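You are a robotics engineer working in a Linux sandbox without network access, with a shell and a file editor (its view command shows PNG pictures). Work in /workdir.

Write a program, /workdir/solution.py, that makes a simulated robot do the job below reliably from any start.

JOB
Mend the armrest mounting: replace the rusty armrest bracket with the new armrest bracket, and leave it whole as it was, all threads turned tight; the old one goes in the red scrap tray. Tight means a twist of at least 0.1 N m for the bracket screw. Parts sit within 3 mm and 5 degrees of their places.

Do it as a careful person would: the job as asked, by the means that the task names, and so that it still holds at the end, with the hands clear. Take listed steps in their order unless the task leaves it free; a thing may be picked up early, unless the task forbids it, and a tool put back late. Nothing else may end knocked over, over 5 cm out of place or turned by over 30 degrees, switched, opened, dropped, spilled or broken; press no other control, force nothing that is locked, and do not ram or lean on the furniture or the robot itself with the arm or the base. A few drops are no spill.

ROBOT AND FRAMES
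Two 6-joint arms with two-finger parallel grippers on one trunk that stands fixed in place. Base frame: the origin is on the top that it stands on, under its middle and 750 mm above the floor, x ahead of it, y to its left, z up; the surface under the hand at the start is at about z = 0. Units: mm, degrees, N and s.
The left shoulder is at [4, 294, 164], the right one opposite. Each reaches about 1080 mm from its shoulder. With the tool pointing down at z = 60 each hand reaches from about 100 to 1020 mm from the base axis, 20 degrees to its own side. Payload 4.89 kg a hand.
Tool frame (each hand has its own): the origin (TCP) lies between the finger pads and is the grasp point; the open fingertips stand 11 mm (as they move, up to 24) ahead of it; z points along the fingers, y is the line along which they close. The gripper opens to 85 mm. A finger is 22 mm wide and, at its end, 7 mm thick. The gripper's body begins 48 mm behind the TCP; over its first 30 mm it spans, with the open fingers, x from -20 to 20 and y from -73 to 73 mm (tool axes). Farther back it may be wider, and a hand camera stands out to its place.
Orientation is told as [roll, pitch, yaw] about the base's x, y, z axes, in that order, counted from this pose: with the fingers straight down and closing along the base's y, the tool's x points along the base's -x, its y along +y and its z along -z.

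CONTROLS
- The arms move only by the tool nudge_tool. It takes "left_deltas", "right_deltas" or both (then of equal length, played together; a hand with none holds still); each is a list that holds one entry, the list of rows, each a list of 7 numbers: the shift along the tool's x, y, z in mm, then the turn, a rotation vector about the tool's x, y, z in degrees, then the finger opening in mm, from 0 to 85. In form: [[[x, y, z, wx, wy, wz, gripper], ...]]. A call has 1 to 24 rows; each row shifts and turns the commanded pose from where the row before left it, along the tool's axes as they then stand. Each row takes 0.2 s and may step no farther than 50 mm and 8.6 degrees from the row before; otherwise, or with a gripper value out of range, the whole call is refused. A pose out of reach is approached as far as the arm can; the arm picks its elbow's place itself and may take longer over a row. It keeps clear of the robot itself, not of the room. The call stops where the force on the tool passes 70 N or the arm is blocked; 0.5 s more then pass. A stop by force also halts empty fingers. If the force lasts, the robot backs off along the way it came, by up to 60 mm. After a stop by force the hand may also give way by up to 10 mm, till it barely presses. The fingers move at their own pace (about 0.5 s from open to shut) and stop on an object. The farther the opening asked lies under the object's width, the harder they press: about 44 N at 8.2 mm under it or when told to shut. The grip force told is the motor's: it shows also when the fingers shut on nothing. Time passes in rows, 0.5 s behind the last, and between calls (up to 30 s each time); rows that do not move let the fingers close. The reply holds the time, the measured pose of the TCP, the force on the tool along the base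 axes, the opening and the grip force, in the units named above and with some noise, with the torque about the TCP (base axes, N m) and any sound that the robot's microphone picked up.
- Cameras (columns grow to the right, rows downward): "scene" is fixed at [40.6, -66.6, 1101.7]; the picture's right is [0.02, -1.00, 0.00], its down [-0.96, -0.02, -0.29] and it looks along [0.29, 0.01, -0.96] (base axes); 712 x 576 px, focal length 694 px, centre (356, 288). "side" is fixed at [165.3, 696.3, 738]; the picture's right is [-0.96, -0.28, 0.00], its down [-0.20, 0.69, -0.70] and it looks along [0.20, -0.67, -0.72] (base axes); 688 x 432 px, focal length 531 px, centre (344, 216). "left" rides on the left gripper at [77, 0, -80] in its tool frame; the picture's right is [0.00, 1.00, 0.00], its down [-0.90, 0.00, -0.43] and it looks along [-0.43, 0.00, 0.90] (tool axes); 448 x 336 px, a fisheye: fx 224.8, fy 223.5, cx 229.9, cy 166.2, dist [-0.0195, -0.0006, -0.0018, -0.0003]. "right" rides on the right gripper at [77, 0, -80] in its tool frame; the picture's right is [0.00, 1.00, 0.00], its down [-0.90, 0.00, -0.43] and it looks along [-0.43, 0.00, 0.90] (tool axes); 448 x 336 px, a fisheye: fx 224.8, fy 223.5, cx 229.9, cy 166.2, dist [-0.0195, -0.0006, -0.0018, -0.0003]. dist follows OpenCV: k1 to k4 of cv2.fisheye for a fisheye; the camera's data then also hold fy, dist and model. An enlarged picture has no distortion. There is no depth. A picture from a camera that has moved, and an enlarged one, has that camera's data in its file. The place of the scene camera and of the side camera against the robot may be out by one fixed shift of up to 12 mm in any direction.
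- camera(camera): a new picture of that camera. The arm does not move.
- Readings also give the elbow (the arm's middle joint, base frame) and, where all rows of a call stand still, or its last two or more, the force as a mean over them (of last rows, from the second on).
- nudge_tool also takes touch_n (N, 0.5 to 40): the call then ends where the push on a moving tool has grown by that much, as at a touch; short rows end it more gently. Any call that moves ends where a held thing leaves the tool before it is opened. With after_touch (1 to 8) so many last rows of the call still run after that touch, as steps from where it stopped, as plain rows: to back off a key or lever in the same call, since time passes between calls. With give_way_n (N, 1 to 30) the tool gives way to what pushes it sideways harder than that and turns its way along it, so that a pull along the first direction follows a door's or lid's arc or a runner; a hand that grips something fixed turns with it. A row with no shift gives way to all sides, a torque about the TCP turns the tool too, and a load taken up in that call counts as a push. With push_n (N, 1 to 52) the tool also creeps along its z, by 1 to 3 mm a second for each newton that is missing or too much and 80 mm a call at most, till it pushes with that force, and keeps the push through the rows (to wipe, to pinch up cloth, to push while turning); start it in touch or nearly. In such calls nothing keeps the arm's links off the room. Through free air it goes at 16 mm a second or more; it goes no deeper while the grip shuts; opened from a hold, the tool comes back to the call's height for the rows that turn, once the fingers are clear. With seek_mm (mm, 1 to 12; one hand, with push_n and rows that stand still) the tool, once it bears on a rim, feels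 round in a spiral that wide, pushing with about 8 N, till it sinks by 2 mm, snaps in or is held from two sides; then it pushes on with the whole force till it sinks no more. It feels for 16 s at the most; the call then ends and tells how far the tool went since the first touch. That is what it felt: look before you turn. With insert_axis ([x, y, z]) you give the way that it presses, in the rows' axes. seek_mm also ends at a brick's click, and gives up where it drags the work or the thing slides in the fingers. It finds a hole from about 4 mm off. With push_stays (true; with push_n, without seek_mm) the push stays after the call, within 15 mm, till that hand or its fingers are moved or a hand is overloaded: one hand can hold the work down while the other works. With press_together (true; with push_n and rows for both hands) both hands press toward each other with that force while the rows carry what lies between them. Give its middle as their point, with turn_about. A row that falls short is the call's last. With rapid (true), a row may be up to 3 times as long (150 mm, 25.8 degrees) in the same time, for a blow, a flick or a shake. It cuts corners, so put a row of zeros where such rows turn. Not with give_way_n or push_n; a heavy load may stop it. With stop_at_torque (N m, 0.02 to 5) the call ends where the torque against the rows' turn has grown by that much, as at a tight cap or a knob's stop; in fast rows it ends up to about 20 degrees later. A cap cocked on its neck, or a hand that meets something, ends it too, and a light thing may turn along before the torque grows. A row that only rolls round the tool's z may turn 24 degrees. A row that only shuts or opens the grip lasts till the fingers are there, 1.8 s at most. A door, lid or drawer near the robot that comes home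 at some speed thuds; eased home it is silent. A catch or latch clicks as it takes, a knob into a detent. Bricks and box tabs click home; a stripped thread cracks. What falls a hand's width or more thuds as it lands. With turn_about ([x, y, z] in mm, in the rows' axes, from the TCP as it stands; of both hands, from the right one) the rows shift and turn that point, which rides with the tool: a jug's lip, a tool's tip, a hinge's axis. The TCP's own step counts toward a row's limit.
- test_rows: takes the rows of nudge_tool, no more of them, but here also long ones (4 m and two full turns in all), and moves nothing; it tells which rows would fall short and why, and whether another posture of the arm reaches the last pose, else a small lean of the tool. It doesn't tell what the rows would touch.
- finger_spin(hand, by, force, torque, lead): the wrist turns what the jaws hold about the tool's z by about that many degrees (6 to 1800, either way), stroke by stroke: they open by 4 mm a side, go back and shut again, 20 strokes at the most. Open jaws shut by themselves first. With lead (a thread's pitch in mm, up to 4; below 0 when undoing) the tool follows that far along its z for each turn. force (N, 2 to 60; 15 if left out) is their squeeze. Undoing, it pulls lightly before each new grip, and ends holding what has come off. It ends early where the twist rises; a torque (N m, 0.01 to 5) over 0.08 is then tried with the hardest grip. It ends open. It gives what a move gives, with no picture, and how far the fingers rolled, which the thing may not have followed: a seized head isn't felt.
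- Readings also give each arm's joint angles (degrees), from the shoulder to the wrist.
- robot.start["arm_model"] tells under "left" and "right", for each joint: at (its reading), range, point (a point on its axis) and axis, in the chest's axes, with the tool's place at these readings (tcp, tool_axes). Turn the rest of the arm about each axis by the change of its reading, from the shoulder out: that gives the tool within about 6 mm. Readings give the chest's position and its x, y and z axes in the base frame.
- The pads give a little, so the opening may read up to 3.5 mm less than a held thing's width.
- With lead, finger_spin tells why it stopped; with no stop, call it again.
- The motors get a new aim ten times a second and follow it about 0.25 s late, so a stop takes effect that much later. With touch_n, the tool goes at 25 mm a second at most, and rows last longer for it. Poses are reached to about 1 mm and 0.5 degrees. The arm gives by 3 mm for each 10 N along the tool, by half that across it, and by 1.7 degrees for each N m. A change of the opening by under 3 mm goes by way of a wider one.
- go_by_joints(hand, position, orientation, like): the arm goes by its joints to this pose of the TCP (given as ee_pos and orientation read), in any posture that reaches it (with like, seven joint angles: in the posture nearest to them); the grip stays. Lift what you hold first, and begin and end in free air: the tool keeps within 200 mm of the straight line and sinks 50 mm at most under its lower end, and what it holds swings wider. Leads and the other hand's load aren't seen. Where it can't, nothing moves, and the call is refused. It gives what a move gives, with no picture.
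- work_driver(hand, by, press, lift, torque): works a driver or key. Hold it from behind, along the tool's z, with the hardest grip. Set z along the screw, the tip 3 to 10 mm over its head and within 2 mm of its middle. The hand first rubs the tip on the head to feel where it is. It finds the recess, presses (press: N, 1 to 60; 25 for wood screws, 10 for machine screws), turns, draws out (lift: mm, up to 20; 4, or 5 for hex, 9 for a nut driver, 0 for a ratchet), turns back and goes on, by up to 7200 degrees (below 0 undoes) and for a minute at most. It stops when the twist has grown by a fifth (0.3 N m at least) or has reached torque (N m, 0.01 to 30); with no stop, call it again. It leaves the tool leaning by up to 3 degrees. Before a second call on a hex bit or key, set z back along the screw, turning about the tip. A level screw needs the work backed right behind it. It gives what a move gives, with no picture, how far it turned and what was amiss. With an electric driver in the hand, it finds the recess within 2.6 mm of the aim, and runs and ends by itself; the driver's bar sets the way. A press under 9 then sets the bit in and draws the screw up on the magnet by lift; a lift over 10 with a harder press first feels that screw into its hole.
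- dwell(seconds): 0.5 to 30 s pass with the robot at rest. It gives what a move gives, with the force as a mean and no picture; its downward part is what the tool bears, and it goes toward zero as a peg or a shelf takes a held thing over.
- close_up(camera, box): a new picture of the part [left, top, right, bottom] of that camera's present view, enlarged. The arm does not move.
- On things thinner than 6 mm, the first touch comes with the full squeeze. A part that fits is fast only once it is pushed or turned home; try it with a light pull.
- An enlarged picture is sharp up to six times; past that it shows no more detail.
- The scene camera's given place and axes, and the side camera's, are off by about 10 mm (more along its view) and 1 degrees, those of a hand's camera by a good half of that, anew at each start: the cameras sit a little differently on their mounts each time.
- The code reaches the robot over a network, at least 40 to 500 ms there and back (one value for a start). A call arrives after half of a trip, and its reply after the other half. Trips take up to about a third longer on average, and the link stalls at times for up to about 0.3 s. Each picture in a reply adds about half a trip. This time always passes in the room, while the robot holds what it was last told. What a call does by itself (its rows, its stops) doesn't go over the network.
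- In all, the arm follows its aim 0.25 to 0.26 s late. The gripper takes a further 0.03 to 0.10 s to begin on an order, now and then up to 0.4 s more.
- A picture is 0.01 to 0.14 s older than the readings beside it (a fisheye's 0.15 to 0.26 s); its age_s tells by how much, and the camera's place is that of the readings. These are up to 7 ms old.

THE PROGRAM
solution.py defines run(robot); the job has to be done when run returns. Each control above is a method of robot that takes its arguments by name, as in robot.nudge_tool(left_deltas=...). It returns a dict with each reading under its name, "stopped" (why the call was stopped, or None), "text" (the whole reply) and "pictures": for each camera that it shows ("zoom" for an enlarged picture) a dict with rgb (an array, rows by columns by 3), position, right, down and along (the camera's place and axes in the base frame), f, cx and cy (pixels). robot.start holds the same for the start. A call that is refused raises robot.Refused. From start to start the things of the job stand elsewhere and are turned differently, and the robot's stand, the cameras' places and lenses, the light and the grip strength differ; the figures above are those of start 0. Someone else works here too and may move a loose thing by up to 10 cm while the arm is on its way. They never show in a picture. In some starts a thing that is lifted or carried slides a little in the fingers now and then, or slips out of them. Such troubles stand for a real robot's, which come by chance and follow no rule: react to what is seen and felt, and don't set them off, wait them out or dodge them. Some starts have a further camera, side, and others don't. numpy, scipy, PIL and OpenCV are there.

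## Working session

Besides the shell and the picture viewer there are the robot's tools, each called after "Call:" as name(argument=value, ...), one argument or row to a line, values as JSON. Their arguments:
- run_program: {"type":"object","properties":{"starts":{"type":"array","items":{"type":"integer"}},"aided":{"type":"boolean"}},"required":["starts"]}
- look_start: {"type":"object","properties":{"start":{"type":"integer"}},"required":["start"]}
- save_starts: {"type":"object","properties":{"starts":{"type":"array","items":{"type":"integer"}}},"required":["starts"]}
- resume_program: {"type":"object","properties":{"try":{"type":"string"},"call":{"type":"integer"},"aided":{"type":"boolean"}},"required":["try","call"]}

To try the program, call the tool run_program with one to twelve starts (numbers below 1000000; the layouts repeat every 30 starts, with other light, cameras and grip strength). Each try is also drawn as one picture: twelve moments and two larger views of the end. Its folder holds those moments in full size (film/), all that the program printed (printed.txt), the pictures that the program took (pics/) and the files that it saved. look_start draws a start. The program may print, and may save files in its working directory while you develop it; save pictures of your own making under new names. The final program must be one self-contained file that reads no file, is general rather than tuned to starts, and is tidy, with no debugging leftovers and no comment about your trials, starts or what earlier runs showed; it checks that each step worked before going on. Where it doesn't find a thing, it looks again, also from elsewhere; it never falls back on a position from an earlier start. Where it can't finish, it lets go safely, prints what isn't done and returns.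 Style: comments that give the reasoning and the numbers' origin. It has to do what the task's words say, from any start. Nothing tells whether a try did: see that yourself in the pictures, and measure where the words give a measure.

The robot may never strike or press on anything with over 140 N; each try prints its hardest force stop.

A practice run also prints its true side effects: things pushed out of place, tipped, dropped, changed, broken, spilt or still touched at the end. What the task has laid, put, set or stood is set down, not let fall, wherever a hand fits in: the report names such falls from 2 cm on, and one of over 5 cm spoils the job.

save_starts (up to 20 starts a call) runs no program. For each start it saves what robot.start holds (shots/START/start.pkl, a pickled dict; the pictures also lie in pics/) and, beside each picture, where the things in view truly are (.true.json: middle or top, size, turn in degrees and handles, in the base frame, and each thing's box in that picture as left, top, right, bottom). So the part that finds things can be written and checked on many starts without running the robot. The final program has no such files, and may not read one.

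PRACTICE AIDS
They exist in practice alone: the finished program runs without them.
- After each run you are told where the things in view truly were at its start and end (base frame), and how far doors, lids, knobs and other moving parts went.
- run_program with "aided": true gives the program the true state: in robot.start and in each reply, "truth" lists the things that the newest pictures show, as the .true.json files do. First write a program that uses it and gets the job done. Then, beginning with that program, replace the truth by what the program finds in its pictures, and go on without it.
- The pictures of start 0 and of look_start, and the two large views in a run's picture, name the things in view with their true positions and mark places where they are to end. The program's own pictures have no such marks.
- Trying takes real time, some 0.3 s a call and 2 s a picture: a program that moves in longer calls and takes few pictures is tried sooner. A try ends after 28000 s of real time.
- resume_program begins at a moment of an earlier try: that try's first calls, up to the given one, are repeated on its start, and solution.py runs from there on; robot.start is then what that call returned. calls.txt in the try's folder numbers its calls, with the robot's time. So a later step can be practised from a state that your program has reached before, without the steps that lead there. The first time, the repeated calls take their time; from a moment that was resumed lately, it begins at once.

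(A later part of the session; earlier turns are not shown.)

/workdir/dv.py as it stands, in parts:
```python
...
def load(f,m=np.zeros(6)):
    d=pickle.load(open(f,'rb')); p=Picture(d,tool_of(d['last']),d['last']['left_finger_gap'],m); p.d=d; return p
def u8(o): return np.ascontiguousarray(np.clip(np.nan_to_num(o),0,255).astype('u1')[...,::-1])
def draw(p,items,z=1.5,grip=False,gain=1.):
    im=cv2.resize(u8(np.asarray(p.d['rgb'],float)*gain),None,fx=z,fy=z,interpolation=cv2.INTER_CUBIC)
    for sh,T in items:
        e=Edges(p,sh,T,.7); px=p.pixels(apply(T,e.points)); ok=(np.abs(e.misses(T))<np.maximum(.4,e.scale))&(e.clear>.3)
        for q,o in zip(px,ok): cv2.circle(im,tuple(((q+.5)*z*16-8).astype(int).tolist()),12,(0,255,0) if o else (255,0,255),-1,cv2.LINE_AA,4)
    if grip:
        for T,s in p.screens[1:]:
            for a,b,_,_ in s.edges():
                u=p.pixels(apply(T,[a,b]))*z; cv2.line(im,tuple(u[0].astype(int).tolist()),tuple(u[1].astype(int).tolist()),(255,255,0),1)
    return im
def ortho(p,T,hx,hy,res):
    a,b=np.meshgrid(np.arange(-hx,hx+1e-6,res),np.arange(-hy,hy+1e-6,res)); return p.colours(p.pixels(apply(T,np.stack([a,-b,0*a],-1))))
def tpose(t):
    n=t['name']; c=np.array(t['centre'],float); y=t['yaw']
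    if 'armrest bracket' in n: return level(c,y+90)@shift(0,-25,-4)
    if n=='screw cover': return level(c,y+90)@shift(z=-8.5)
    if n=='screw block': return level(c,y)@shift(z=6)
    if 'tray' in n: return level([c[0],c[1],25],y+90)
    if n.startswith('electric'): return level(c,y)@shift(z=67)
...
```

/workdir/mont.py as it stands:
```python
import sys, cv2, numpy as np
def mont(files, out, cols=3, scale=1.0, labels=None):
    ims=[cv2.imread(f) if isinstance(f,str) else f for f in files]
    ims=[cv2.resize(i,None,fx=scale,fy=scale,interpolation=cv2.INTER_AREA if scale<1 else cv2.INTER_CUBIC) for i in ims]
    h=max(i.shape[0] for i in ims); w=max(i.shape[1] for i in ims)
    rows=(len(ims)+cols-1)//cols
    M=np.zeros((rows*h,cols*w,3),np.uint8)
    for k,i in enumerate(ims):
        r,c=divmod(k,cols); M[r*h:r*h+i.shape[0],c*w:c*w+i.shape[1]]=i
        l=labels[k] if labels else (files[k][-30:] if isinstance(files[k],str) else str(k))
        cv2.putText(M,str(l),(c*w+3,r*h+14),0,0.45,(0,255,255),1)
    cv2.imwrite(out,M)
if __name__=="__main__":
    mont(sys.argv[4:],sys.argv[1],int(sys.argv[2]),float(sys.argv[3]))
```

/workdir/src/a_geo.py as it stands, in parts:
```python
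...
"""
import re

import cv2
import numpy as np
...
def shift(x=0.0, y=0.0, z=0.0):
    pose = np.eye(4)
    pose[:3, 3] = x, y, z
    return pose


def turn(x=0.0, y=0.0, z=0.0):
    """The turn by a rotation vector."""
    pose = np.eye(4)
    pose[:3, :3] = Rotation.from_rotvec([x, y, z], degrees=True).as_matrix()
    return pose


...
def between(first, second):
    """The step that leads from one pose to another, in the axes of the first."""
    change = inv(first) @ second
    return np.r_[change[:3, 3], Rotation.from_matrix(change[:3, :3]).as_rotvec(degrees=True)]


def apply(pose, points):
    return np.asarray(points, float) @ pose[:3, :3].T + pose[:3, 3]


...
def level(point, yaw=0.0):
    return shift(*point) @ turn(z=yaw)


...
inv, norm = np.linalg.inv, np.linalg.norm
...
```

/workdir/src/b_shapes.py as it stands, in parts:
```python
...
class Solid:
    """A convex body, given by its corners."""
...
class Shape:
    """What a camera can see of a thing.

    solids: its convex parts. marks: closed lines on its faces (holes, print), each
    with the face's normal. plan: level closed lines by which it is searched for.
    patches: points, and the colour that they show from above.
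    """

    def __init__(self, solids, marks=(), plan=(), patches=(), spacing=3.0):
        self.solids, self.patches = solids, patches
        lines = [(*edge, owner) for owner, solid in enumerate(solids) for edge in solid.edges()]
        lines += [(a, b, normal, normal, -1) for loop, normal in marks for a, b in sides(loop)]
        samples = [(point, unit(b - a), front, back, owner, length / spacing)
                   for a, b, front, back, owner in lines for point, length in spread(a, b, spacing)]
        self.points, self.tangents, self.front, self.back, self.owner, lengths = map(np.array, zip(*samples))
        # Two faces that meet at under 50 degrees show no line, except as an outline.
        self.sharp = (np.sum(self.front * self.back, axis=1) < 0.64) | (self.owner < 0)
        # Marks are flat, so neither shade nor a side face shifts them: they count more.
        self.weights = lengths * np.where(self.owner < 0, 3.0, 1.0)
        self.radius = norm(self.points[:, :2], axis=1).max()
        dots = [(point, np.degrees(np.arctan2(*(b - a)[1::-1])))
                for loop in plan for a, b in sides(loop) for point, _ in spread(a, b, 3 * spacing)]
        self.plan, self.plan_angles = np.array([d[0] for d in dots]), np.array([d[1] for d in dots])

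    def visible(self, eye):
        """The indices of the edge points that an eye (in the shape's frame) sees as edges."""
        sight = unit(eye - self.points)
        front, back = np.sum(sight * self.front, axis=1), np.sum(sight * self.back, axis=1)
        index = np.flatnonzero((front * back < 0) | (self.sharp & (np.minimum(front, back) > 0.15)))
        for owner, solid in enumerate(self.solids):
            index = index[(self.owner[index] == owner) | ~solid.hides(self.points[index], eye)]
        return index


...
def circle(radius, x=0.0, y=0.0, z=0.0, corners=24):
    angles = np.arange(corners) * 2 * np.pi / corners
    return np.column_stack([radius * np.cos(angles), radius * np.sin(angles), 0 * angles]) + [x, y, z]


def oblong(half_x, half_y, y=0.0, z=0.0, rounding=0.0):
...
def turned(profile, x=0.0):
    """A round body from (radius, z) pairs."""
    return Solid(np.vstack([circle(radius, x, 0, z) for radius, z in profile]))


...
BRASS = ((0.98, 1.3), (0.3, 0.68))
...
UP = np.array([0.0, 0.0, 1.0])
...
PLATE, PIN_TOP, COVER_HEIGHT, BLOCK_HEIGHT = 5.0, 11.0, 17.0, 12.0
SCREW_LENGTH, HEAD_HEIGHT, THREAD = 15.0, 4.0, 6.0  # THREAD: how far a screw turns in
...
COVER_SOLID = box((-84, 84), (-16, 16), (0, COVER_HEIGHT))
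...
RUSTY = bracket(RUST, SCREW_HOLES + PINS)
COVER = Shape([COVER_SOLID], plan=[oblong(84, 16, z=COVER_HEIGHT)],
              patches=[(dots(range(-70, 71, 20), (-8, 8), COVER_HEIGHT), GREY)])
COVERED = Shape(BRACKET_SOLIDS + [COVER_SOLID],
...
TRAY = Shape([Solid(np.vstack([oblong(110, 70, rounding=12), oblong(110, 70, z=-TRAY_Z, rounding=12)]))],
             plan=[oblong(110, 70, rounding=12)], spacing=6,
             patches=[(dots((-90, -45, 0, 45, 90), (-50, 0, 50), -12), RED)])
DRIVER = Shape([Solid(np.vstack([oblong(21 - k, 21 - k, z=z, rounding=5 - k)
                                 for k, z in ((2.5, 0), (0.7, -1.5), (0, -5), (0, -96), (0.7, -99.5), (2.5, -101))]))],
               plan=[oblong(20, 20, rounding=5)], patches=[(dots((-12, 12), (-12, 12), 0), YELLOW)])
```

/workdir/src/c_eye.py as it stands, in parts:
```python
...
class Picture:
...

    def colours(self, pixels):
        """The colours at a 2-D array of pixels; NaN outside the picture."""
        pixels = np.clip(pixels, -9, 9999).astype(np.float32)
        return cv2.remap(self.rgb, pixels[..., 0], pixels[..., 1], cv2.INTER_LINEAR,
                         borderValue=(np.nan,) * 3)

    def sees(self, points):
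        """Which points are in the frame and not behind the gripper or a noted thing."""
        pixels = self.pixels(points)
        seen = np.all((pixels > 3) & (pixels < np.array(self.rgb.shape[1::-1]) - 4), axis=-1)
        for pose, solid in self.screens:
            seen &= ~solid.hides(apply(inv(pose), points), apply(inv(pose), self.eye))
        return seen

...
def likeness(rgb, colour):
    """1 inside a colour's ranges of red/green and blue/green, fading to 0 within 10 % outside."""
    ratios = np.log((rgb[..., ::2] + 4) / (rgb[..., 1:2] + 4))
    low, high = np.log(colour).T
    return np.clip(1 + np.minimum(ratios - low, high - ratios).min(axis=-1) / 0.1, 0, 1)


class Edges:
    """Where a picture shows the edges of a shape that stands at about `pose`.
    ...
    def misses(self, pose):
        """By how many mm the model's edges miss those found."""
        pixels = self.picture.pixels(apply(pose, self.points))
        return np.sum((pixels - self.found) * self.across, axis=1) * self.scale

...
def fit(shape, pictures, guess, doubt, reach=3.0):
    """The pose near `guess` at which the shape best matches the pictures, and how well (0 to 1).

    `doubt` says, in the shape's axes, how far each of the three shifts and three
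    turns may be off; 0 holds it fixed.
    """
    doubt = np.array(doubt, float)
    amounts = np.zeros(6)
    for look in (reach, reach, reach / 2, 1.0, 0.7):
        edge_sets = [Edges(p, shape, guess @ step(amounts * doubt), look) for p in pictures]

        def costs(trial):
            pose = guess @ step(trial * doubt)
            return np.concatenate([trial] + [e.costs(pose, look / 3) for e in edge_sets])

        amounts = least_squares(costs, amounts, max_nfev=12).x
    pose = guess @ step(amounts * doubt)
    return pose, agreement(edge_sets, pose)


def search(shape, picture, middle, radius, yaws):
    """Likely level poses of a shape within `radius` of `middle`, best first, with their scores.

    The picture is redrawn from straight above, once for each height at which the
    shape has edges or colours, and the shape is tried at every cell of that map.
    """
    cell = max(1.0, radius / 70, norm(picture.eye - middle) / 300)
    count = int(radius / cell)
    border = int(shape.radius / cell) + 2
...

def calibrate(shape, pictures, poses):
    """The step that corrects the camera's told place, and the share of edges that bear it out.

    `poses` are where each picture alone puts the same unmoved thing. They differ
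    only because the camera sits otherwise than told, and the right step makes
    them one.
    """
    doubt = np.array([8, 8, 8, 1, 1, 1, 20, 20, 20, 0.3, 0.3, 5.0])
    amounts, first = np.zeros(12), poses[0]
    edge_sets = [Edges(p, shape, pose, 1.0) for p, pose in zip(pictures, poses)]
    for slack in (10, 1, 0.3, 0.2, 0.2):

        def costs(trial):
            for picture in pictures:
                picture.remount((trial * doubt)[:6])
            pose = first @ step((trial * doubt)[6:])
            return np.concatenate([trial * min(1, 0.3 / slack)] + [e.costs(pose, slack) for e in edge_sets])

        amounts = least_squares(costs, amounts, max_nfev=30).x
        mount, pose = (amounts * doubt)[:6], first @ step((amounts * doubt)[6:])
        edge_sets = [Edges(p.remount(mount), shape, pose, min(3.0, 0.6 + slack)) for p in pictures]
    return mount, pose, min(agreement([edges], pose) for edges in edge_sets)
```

View /workdir/v/a.png

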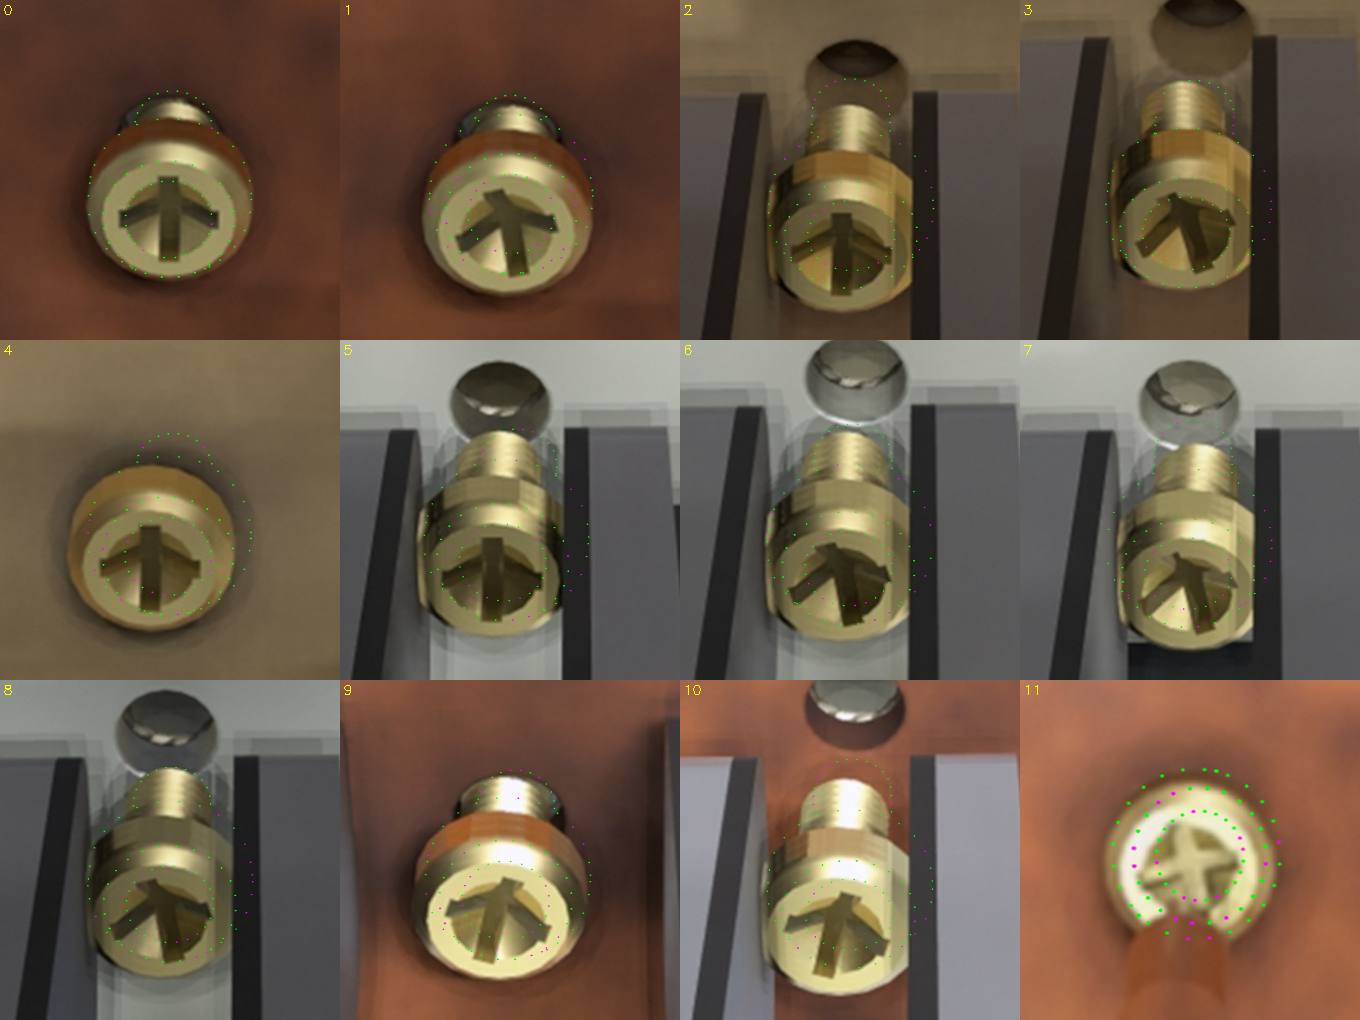

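```bash
cd /workdir; python3 - <<'E'
import re
s=open('src/c_eye.py').read()
a=s.index('def search('); b=s.index('def calibrate(')
new='''def search(shape, picture, guesses, radius):
    """The three likeliest places of a shape, each with a score from 0 to 1.

    Each of the guesses (which differ in turn or height) is tried at every level
    shift within `radius`. For this the picture is redrawn from straight above,
    once for each height at which the shape has edges or colours.
    """
    middle = guesses[0][:3, 3]
    pixel = norm(picture.eye - middle) / picture.focal
    cell = max(radius / 80, shape.radius / 80, 1.3 * pixel)
    count, border = int(radius / cell), int(shape.radius / cell) + 2
    ticks = np.arange(-count - border, count + border + 1) * cell
    grid = np.stack(np.meshgrid(ticks, ticks, 0.0, indexing='ij'), axis=-1)[:, :, 0] + middle
    smooth = cv2.GaussianBlur(picture.rgb, (0, 0), 0.4 * cell / pixel)

    @cache
    def view(height):
        colours = picture.colours(picture.pixels(grid + [0, 0, height * cell]), smooth)
        return colours, *np.gradient(np.sqrt(colours), axis=(0, 1))

    @cache
    def evidence(height, kind):
        """A map of a colour (a pair of ranges), or of edges that run one way (an angle)."""
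        colours, dx, dy = view(height)
        if isinstance(kind, tuple):
            return np.nan_to_num(likeness(colours, kind)).astype(np.float32)
        c, s = float(np.cos(np.radians(kind))), float(np.sin(np.radians(kind)))
        change = np.nan_to_num(np.maximum(norm(c * dy - s * dx, axis=-1) - norm(c * dx + s * dy, axis=-1), 0))
        return cv2.GaussianBlur(change / (change + 0.2), (0, 0), 0.7)

    def mean(points, kinds, weights):
        total = np.zeros((2 * count + 1,) * 2, np.float32)
        cells = np.round((points - middle) / cell).astype(int) + [border, border, 0]
        for (i, j, height), kind, weight in zip(cells, kinds, weights):
            total += weight * evidence(height, kind)[i:i + len(total), j:j + len(total)]
        return total / max(sum(weights), 1e-6)

    scores = []
    for guess in guesses:
        index = shape.visible(apply(inv(guess), picture.eye))
        index = index[::len(index) // 120 + 1]
        points, tangents = apply(guess, shape.points[index]), shape.tangents[index] @ guess[:3, :3].T
        sight = points - picture.eye
        tangents = tangents - sight * tangents[:, 2:] / sight[:, 2:]  # as they run on the map
        angles = np.round(np.degrees(np.arctan2(tangents[:, 1], tangents[:, 0])) / 15) % 12 * 15
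        score = mean(points, angles, shape.weights[index])
        for points, colour in shape.patches:
            score *= 0.1 + 0.9 * mean(apply(guess, points), [colour] * len(points), [1] * len(points))
        scores.append(score)
    best, which = np.max(scores, axis=0), np.argmax(scores, axis=0)
    results = []
    for _ in range(3):
        i, j = np.unravel_index(np.argmax(best), best.shape)
        results.append((shift((i - count) * cell, (j - count) * cell) @ guesses[which[i, j]], float(best[i, j])))
        cv2.circle(best, (int(j), int(i)), 6, 0, -1)
    return results


'''
s=s[:a]+new+s[b:]
s=s.replace('''    def colours(self, pixels):
        """The colours at a 2-D array of pixels; NaN outside the picture."""
        pixels = np.clip(pixels, -9, 9999).astype(np.float32)
        return cv2.remap(self.rgb, pixels[..., 0], pixels[..., 1], cv2.INTER_LINEAR,
                         borderValue=(np.nan,) * 3)''','''    def colours(self, pixels, rgb=None):
        """The colours at a 2-D array of pixels; NaN outside the picture."""
        pixels = np.clip(pixels, -9, 9999).astype(np.float32)
        return cv2.remap(self.rgb if rgb is None else rgb, pixels[..., 0], pixels[..., 1],
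                         cv2.INTER_LINEAR, borderValue=(np.nan,) * 3)''')
open('src/c_eye.py','w').write(s)
s=open('src/a_geo.py').read()
s=s.replace("import re\n","import re\nfrom functools import cache\n")
open('src/a_geo.py','w').write(s)
s=open('src/b_shapes.py').read()
s=s.replace('''with the face's normal. plan: level closed lines by which it is searched for.
    patches: points, and the colour that they show from above.''','''with the face's normal. patches: points, and the colour that they show from above.''')
s=s.replace("marks=(), plan=(), patches","marks=(), patches")
a=s.index("        self.radius = norm"); b=s.index("    def visible")
s=s[:a]+"        self.radius = norm(self.points, axis=1).max()\n\n"+s[b:]
s=re.sub(r"\n +plan=\[.*\],(?=\n)","",s)
s=s.replace("COVER = Shape([COVER_SOLID], plan=[oblong(84, 16, z=COVER_HEIGHT)],\n              patches","COVER = Shape([COVER_SOLID], patches")
s=s.replace("plan=[oblong(110, 70, rounding=12)], spacing=6,\n             ","spacing=6, ").replace("plan=[oblong(20, 20, rounding=5)], ","")
s+='''SCREW = Shape([turned([(4.27, 0), (5.5, -1.3), (5.5, -HEAD_HEIGHT)]),
               turned([(2.95, -HEAD_HEIGHT), (2.95, 0.5 - SCREW_LENGTH), (2.45, -SCREW_LENGTH)])],
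              marks=[(circle(4.27), UP)], spacing=1, patches=[(circle(3.8, corners=8), BRASS)])
'''
open('src/b_shapes.py','w').write(s)
E
grep -n plan src/b_shapes.py; cat > t6.py <<'E'
from dv import *
import time
M=pickle.load(open('M20.pkl','rb')); m=M['runs/014_start0']
F=['014_start0/out0_a','014_start0/out1_a','014_start0/out0_b','014_start0/out2_b','014_start0/in0_a','017_start0/in0_b','017_start0/in1_b','017_start0/in2_b','015_start0/in1_b','019_start0/b1','019_start0/b2','019_start0/c3']
ims=[]
for f in F:
    p=load('runs/'+f+'.pkl',m); S=[t for t in p.d['truth'] if t['name']=='bracket screw']
    S.sort(key=lambda t:norm(p.pixels(np.array(t['centre'],float))-p.centre)); t=S[0]
    K=level(np.array(t['centre'])+[0,0,7.3]); t0=time.time()
    r=search(SCREW,p,[K@turn(y=a) for a in (0,-3,3,-6,6,-9,9,-12,12)],4); g=r[0][0]
    T,q=fit(SCREW,[p],g,[1,1,1,2,3,0],.3)
    c=p.colours(p.pixels(apply(T,circle(3.8,corners=8)))[None])[0].mean(0)
    print(between(K,g),np.round([x[1] for x in r],2),between(K,T),'%.2f %.1fs'%(q,time.time()-t0),c[::2]/c[1])
    im=draw(p,[(SCREW,T)],3); c=p.pixels(apply(T,[0,0,-7]))*3; s=norm(p.eye-T[:3,3])/p.focal; h=11/s*3
    ims.append(cv2.warpAffine(im,np.array([[h/170,0,c[0]-h],[0,h/170,c[1]-h]]),(340,340),flags=cv2.WARP_INVERSE_MAP|cv2.INTER_CUBIC))
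mont(ims,'v/a.png',4,1)
E
sed -i 's/for look in (reach, reach, reach \/ 2, 1.0, 0.7):/for look in (reach, reach, reach \/ 2, reach \/ 3, reach \/ 4):/' src/c_eye.py
sed -i 's/astype(int).tolist()),12,/astype(int).tolist()),int(8*z),/' dv.py
python3 t6.py | cut -c1-260
```

```text
10:        self.planes = np.unique(self.hull.equations.round(6), axis=0)
15:        height = (points + 0.3 * unit(sight)) @ self.planes[:, :3].T + self.planes[:, 3]
16:        rate = sight @ self.planes[:, :3].T + 1e-9
[0.95 0.19 0.   0.   0.   0.  ] [0.7  0.55 0.52] [-0.15  0.16  1.69  0.22 -2.38  0.  ] 0.95 0.9s [1.06 0.67]
[ 1.33 -0.19  0.    0.    0.    0.  ] [0.73 0.55 0.54] [ 0.65 -0.12  1.09  0.37 -3.24  0.  ] 0.99 0.9s [1.06 0.67]
[ 1.9  -0.57  0.    0.    0.    0.  ] [0.65 0.54 0.52] [ 0.1  -0.4   2.55 -0.03 -2.6   0.  ] 0.92 0.8s [1.12 0.62]
[ 0.95  0.19  0.    0.   -3.    0.  ] [0.62 0.52 0.51] [ 0.01  0.18  1.37 -0.58 -2.46 -0.02] 0.90 0.9s [1.13 0.62]
[ 0.76 -0.57  0.    0.    0.    0.  ] [0.68 0.53 0.52] [-0.3  -0.52  1.88  1.1  -1.6   0.  ] 0.98 0.9s [1.08 0.65]
[ 1.14 -0.95  0.    0.   -3.    0.  ] [0.62 0.53 0.48] [ 0.98 -0.86  0.3  -0.78 -2.5  -0.02] 0.91 0.8s [1.07 0.66]
[ 1.14 -0.38  0.    0.   -3.    0.  ] [0.6  0.46 0.43] [-0.21 -0.6   1.82 -0.24 -3.08 -0.01] 0.87 0.8s [1.07 0.66]
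[ 1.9  -0.38  0.    0.    0.    0.  ] [0.66 0.45 0.44] [ 0.71 -0.25  1.55  0.25 -2.12  0.  ] 0.92 0.8s [1.07 0.66]
[ 1.52 -0.19  0.    0.    0.    0.  ] [0.57 0.4  0.36] [ 1.09 -0.08  0.5   0.04 -1.69  0.  ] 0.88 0.7s [1.06 0.67]
[ 1.14 -0.57  0.    0.    0.    0.  ] [0.43 0.39 0.38] [ 0.03 -0.45  1.38 -0.87 -1.41  0.  ] 0.95 0.8s [1.05 0.71]
[ 1.52 -0.76  0.    0.   -3.    0.  ] [0.38 0.37 0.32] [-0.49 -0.62  2.93  0.11 -2.57  0.  ] 0.90 0.8s [1.05 0.71]
[  0.32   0.64   0.     0.   -12.     0.  ] [0.44 0.4  0.35] [ -0.35   0.19   2.21  -2.9  -13.81  -0.3 ] 0.73 0.2s [1.09 0.77]
```

View /workdir/v/a.png

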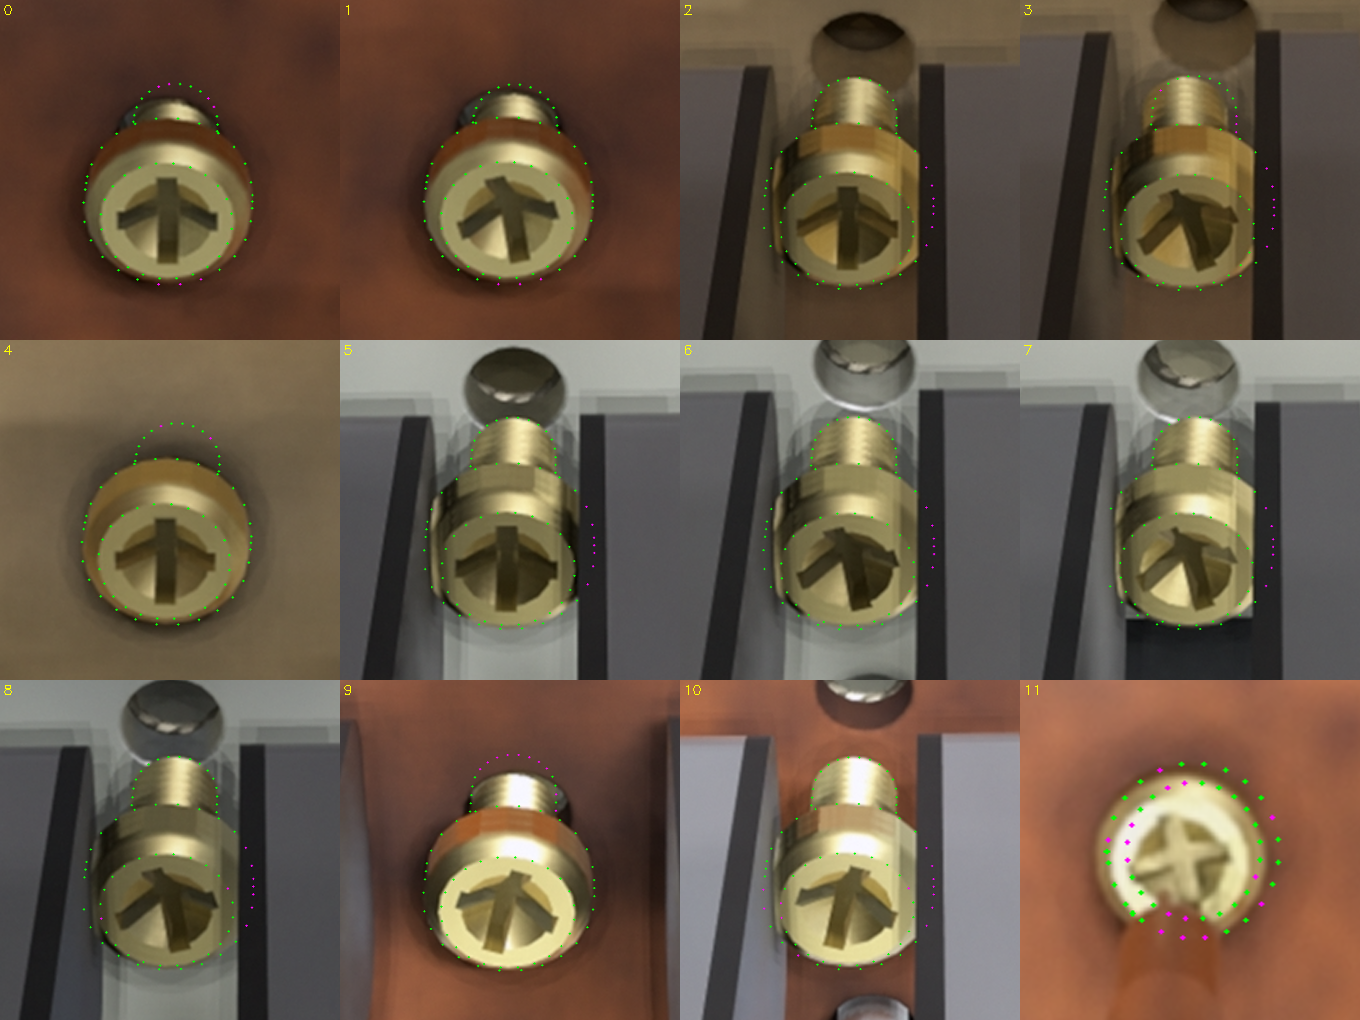

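```bash
cd /workdir; cat > t7.py <<'E'
from dv import *
M=pickle.load(open('M20.pkl','rb')); m=M['runs/014_start0']
def screw(ch=.5,L=15,rt=4.27,sh=1.3): return Shape([turned([(rt,0),(5.5,-sh),(5.5,-4)]),turned([(2.95,-4),(2.95,ch-L),(2.95-ch,-L)])],marks=[(circle(rt),UP)],spacing=1,patches=SCREW.patches)
HEAD=Shape(SCREW.solids[:1],marks=[(circle(4.27),UP)],spacing=1,patches=SCREW.patches)
K=level([405,-95,75])
for f in ('screws','screws_out','out0_a','out1_a','out2_a'):
    p=load(f'runs/014_start0/{f}.pkl',m); T,q=fit(RUSTY,[p],K,[2,2,0,0,0,.3 if 'out0' in f or '_a' in f else 2],2); print(f,between(K,T),'%.2f'%q)
    for u in SCREW_HOLES:
        G=T@shift(u,0,4 if f=='screws' else 10)
        if not p.sees(G[None,:3,3])[0]: continue
        g,s=search(HEAD,p,[G],3)[0]; S,q=fit(HEAD,[p],g,[1,1,0,0,0,0],.4); d=between(G,S); v=G[:3,3]-p.eye
        print('    ',u,d[:2],'%.2f %.2f'%(s,q),'slope x/z %.2f'%(v[0]/v[2]))
F=['014_start0/out0_b','014_start0/out1_b','017_start0/in0_b','017_start0/in1_b','017_start0/in2_b','015_start0/in1_b','019_start0/b2']
for par in (dict(),dict(ch=.9),dict(ch=1.2),dict(L=14.3)):
    sh=screw(**par); o=[]
    for f in F:
        p=load('runs/'+f+'.pkl',m); S=[t for t in p.d['truth'] if t['name']=='bracket screw']
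        S.sort(key=lambda t:norm(p.pixels(np.array(t['centre'],float))-p.centre)); G=level(np.array(S[0]['centre'])+[0,0,7.5])
        g=search(sh,p,[G@turn(y=a) for a in (0,-3,3)],3)[0][0]; T,q=fit(sh,[p],g,[1,1,.3,2,3,0],.3); e=Edges(p,sh,T,.3)
        o.append([*between(G,T),np.sum(e.weight*e.clear*np.exp(-(e.misses(T)/.1)**2))/e.weight.sum()])
    print(par,np.mean(o,0),np.std(o,0))
E
python3 t7.py
```

```text
screws [ 1.03 -0.66  0.    0.    0.    0.23] 0.92
     -66.0 [ 2.31 -0.18] 0.15 0.53 slope x/z 0.17
     0.0 [-0.57  0.16] 0.39 0.67 slope x/z -0.18
     66.0 [ 1.16 -0.77] 0.65 0.71 slope x/z -0.52
screws_out [ 0.95 -0.51  0.    0.    0.    0.24] 0.83
     -66.0 [1.12 0.53] 0.23 0.52 slope x/z 0.18
     0.0 [-0.96 -0.18] 0.37 0.58 slope x/z -0.18
     66.0 [ 0.48 -0.31] 0.63 0.58 slope x/z -0.53
out0_a [ 1.35 -0.28  0.    0.    0.   -0.03] 0.83
     -66.0 [-0.41  0.36] 0.69 1.00 slope x/z -0.61
out1_a [ 1.35 -0.36  0.    0.    0.   -0.  ] 0.90
     0.0 [0.03 0.22] 0.69 1.00 slope x/z -0.61
out2_a [ 1.12 -0.25  0.    0.    0.    0.07] 0.83
     66.0 [-0.33 -0.07] 0.69 1.00 slope x/z -0.60
{} [ 0.71 -0.51  0.75  0.05 -2.22 -0.    0.57] [0.33 0.23 0.61 0.4  0.3  0.01 0.07]
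{'ch': 0.9} [ 0.52 -0.5   0.99 -0.07 -1.82  0.    0.58] [0.34 0.25 0.26 0.46 0.97 0.   0.07]
{'ch': 1.2} [ 0.23 -0.47  1.4  -0.1  -1.29  0.    0.58] [0.44 0.24 0.31 0.36 0.91 0.   0.07]
{'L': 14.3} [ 0.3  -0.48  1.3   0.13 -1.54  0.01  0.58] [0.4  0.25 0.36 0.54 1.08 0.01 0.06]
```

```bash
cd /workdir; sed -i 's/(2.95, 0.5 - SCREW_LENGTH), (2.45, -SCREW_LENGTH)/(2.95, 1 - SCREW_LENGTH), (2.0, -SCREW_LENGTH)/' src/b_shapes.py; cat > t8.py <<'E'
from dv import *
M=pickle.load(open('M20.pkl','rb')); m=M['runs/014_start0']
ims=[]
# bare seat, ortho
p=load('runs/014_start0/pins90.pkl',m); K=level([406.1,-95.4,70],.2)
ims.append(u8(ortho(p,K,85,20,.125)))
p=load('runs/014_start0/pins.pkl',m); ims.append(u8(ortho(p,K,85,20,.125)))
a=np.vstack(ims)
d='runs/020_start5'; TT=pickle.load(open(d+'/T.pkl','rb')); p=load(d+'/driver2.pkl',M[d]); K=tpose(TT['electric cross screwdriver']); print(TT['electric cross screwdriver'])
top=u8(ortho(p,K,30,30,.125))
side=u8(ortho(p,K@shift(-21,0,-55)@turn(y=-90),55,30,.125))
b=np.hstack([top,side])[:,:a.shape[1]]
cv2.imwrite('v/a.png',np.vstack([a,b])); print(a.shape,b.shape)
E
python3 t8.py
```

```text
{'name': 'electric cross screwdriver', 'centre': [244.0, 428.0, 159.0], 'size': [42.0, 42.0, 134.0], 'yaw': -2.0, 'tilt': 0, 'foot_top_z': [92.0, 226.0]}
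(642, 1361, 3) (481, 1361, 3)
```

View /workdir/v/a.png

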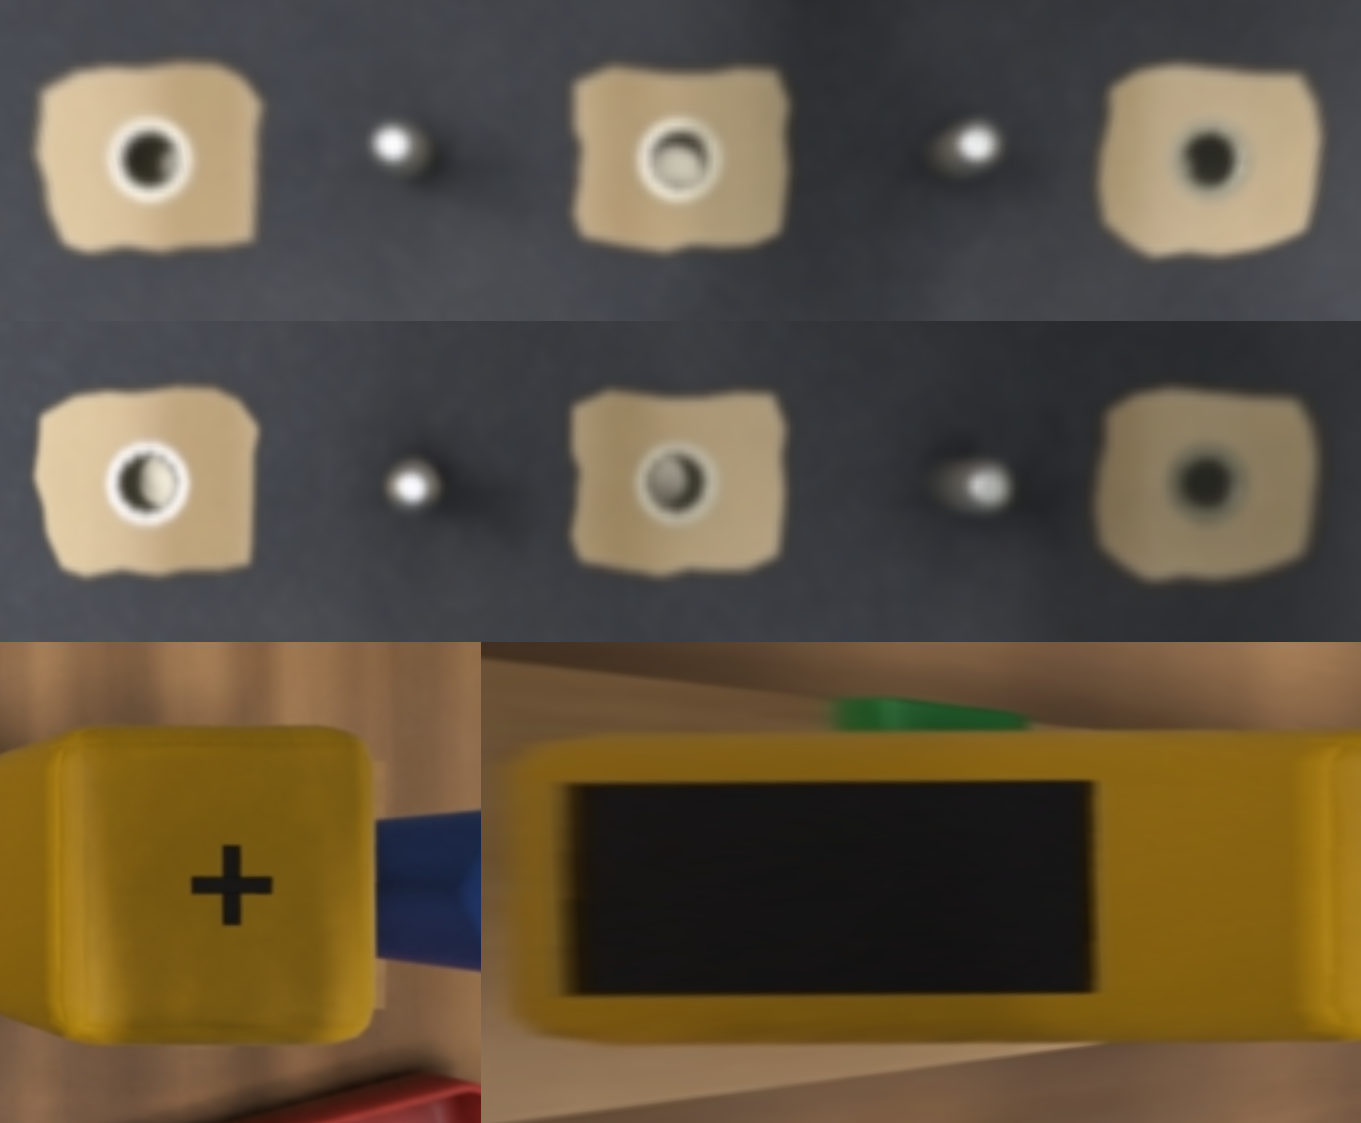

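```bash
cd /workdir; cat > t9.py <<'E'
from dv import *
M=pickle.load(open('M20.pkl','rb'))
def driver(w=21,r=6,L=104,pw=13.3,z1=-33,z2=-99,px=21.1):
    rings=[(r*(1-np.sin(a)),r*(1-np.cos(a))) for a in np.radians([0,30,60,90])]
    body=Solid(np.vstack([oblong(w-k,w-k,z=z,rounding=max(r-k,.01)) for k,d in rings for z in (-d,d-L)]))
    cross=np.array([(5,1,0),(1,1,0),(1,5,0),(-1,5,0),(-1,1,0),(-5,1,0),(-5,-1,0),(-1,-1,0),(-1,-5,0),(1,-5,0),(1,-1,0),(5,-1,0)],float)
    patch=np.array([(-px,pw,z1),(-px,-pw,z1),(-px,-pw,z2),(-px,pw,z2)],float)
    return Shape([body],marks=[(cross+[0,0,.1],UP),(patch,np.array([-1.,0,0]))],spacing=3)
D=[]
for d in sorted(glob.glob('runs/020_start*'))[::2]:
    TT=pickle.load(open(d+'/T.pkl','rb')); K=tpose(TT['electric cross screwdriver'])
    if d.endswith('14'): continue
    P=[load(f'{d}/driver{k}.pkl',M[d]) for k in (1,2)]; D.append((P,K,[1,1,.3,0,0,1]))
m=M['runs/014_start0']
for f in ('014_start0/d1_bar','016_start0/d2_bar','017_start0/d2_bar'):
    p=load(f'runs/{f}.pkl',m); K=tpose([t for t in p.d['truth'] if t['name'].startswith('electric')][0]); D.append(([p],K,[1,1,.3,.5,.5,1]))
    print([(t['name'],t.get('centre'),t.get('pivot'),t.get('tilt')) for t in p.d['truth'] if 'electric' in t['name'] or 'shaft' in t['name']])
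def ev(par,show=False):
    sh=driver(**par); qs=[];ims=[]
    for P,K,db in D:
        T,q=fit(sh,P,K,db,2.5); E=[Edges(p,sh,T,.7) for p in P]; qs.append(np.mean([np.sum(e.weight*e.clear*np.exp(-(e.misses(T)/.25)**2))/e.weight.sum() for e in E]))
        if show: print(between(K,T),'%.2f'%q); ims.append(draw(P[-1],[(sh,T)],1))
    if show: mont(ims,'v/a.png',3,1)
    return np.mean(qs)
par=dict(w=21,r=6,L=104,pw=13.3,z1=-33,z2=-99,px=21.1)
for it in range(2):
  for k,st in (('r',1),('pw',.15),('z1',.7),('z2',1.5),('L',1.5),('px',.15)):
    vs=[par[k]+st*j/(1+it) for j in (-2,-1,0,1,2)]; r=[ev({**par,k:v}) for v in vs]; par[k]=vs[int(np.argmax(r))]; print(k,par[k],np.round(r,3))
print(par,ev(par,True))
E
time python3 t9.py | cut -c1-260
```

```text
[('electric cross screwdriver', [263.0, 428.0, 361.0], None, 1), ('electric cross screwdriver shaft', [263.0, 427.0, 257.0], [263.0, 426.0, 208.0], None)]
[('electric cross screwdriver', [266.0, 431.0, 362.0], None, 2), ('electric cross screwdriver shaft', [263.0, 429.0, 258.0], [262.0, 428.0, 209.0], None)]
[('electric cross screwdriver', [266.0, 430.0, 361.0], None, 1), ('electric cross screwdriver shaft', [264.0, 429.0, 257.0], [263.0, 428.0, 208.0], None)]
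r 4.0 [0.64 0.62 0.56 0.49 0.48]
pw 13.450000000000001 [0.52 0.59 0.64 0.65 0.56]
z1 -32.3 [0.61 0.63 0.65 0.66 0.66]
z2 -99.0 [0.6  0.64 0.66 0.63 0.6 ]
L 104.0 [0.65 0.63 0.66 0.66 0.65]
px 21.1 [0.6  0.66 0.66 0.62 0.61]
r 4.0 [0.64 0.66 0.66 0.62 0.59]
pw 13.375000000000002 [0.65 0.68 0.66 0.62 0.57]
z1 -32.3 [0.68 0.68 0.68 0.68 0.67]
z2 -99.0 [0.64 0.65 0.68 0.67 0.66]
L 104.0 [0.66 0.65 0.68 0.68 0.68]
px 21.1 [0.68 0.68 0.68 0.68 0.64]
[ 2.89  0.51 -2.39  0.    0.    0.75] 0.89
[ 0.86  0.86 -2.24  0.    0.    1.01] 0.86
[ 1.71 -0.32 -2.74  0.    0.    1.28] 0.89
[ 0.46 -0.3  -2.55  0.    0.    0.78] 0.87
[ 2.41  0.14 -2.23  0.    0.    0.62] 0.84
[ 2.13  0.28 -0.29 -0.74 -0.04  1.65] 0.83
[ 3.64 -0.09 -0.32 -0.61  1.25  1.26] 0.97
[ 3.45  0.18 -0.19 -0.55  0.92  1.07] 0.97
{'w': 21, 'r': 4.0, 'L': 104.0, 'pw': 13.375000000000002, 'z1': -32.3, 'z2': -99.0, 'px': 21.1} 0.6819648902348691
real	0m27.449s
user	0m26.940s
sys	0m0.098s
```

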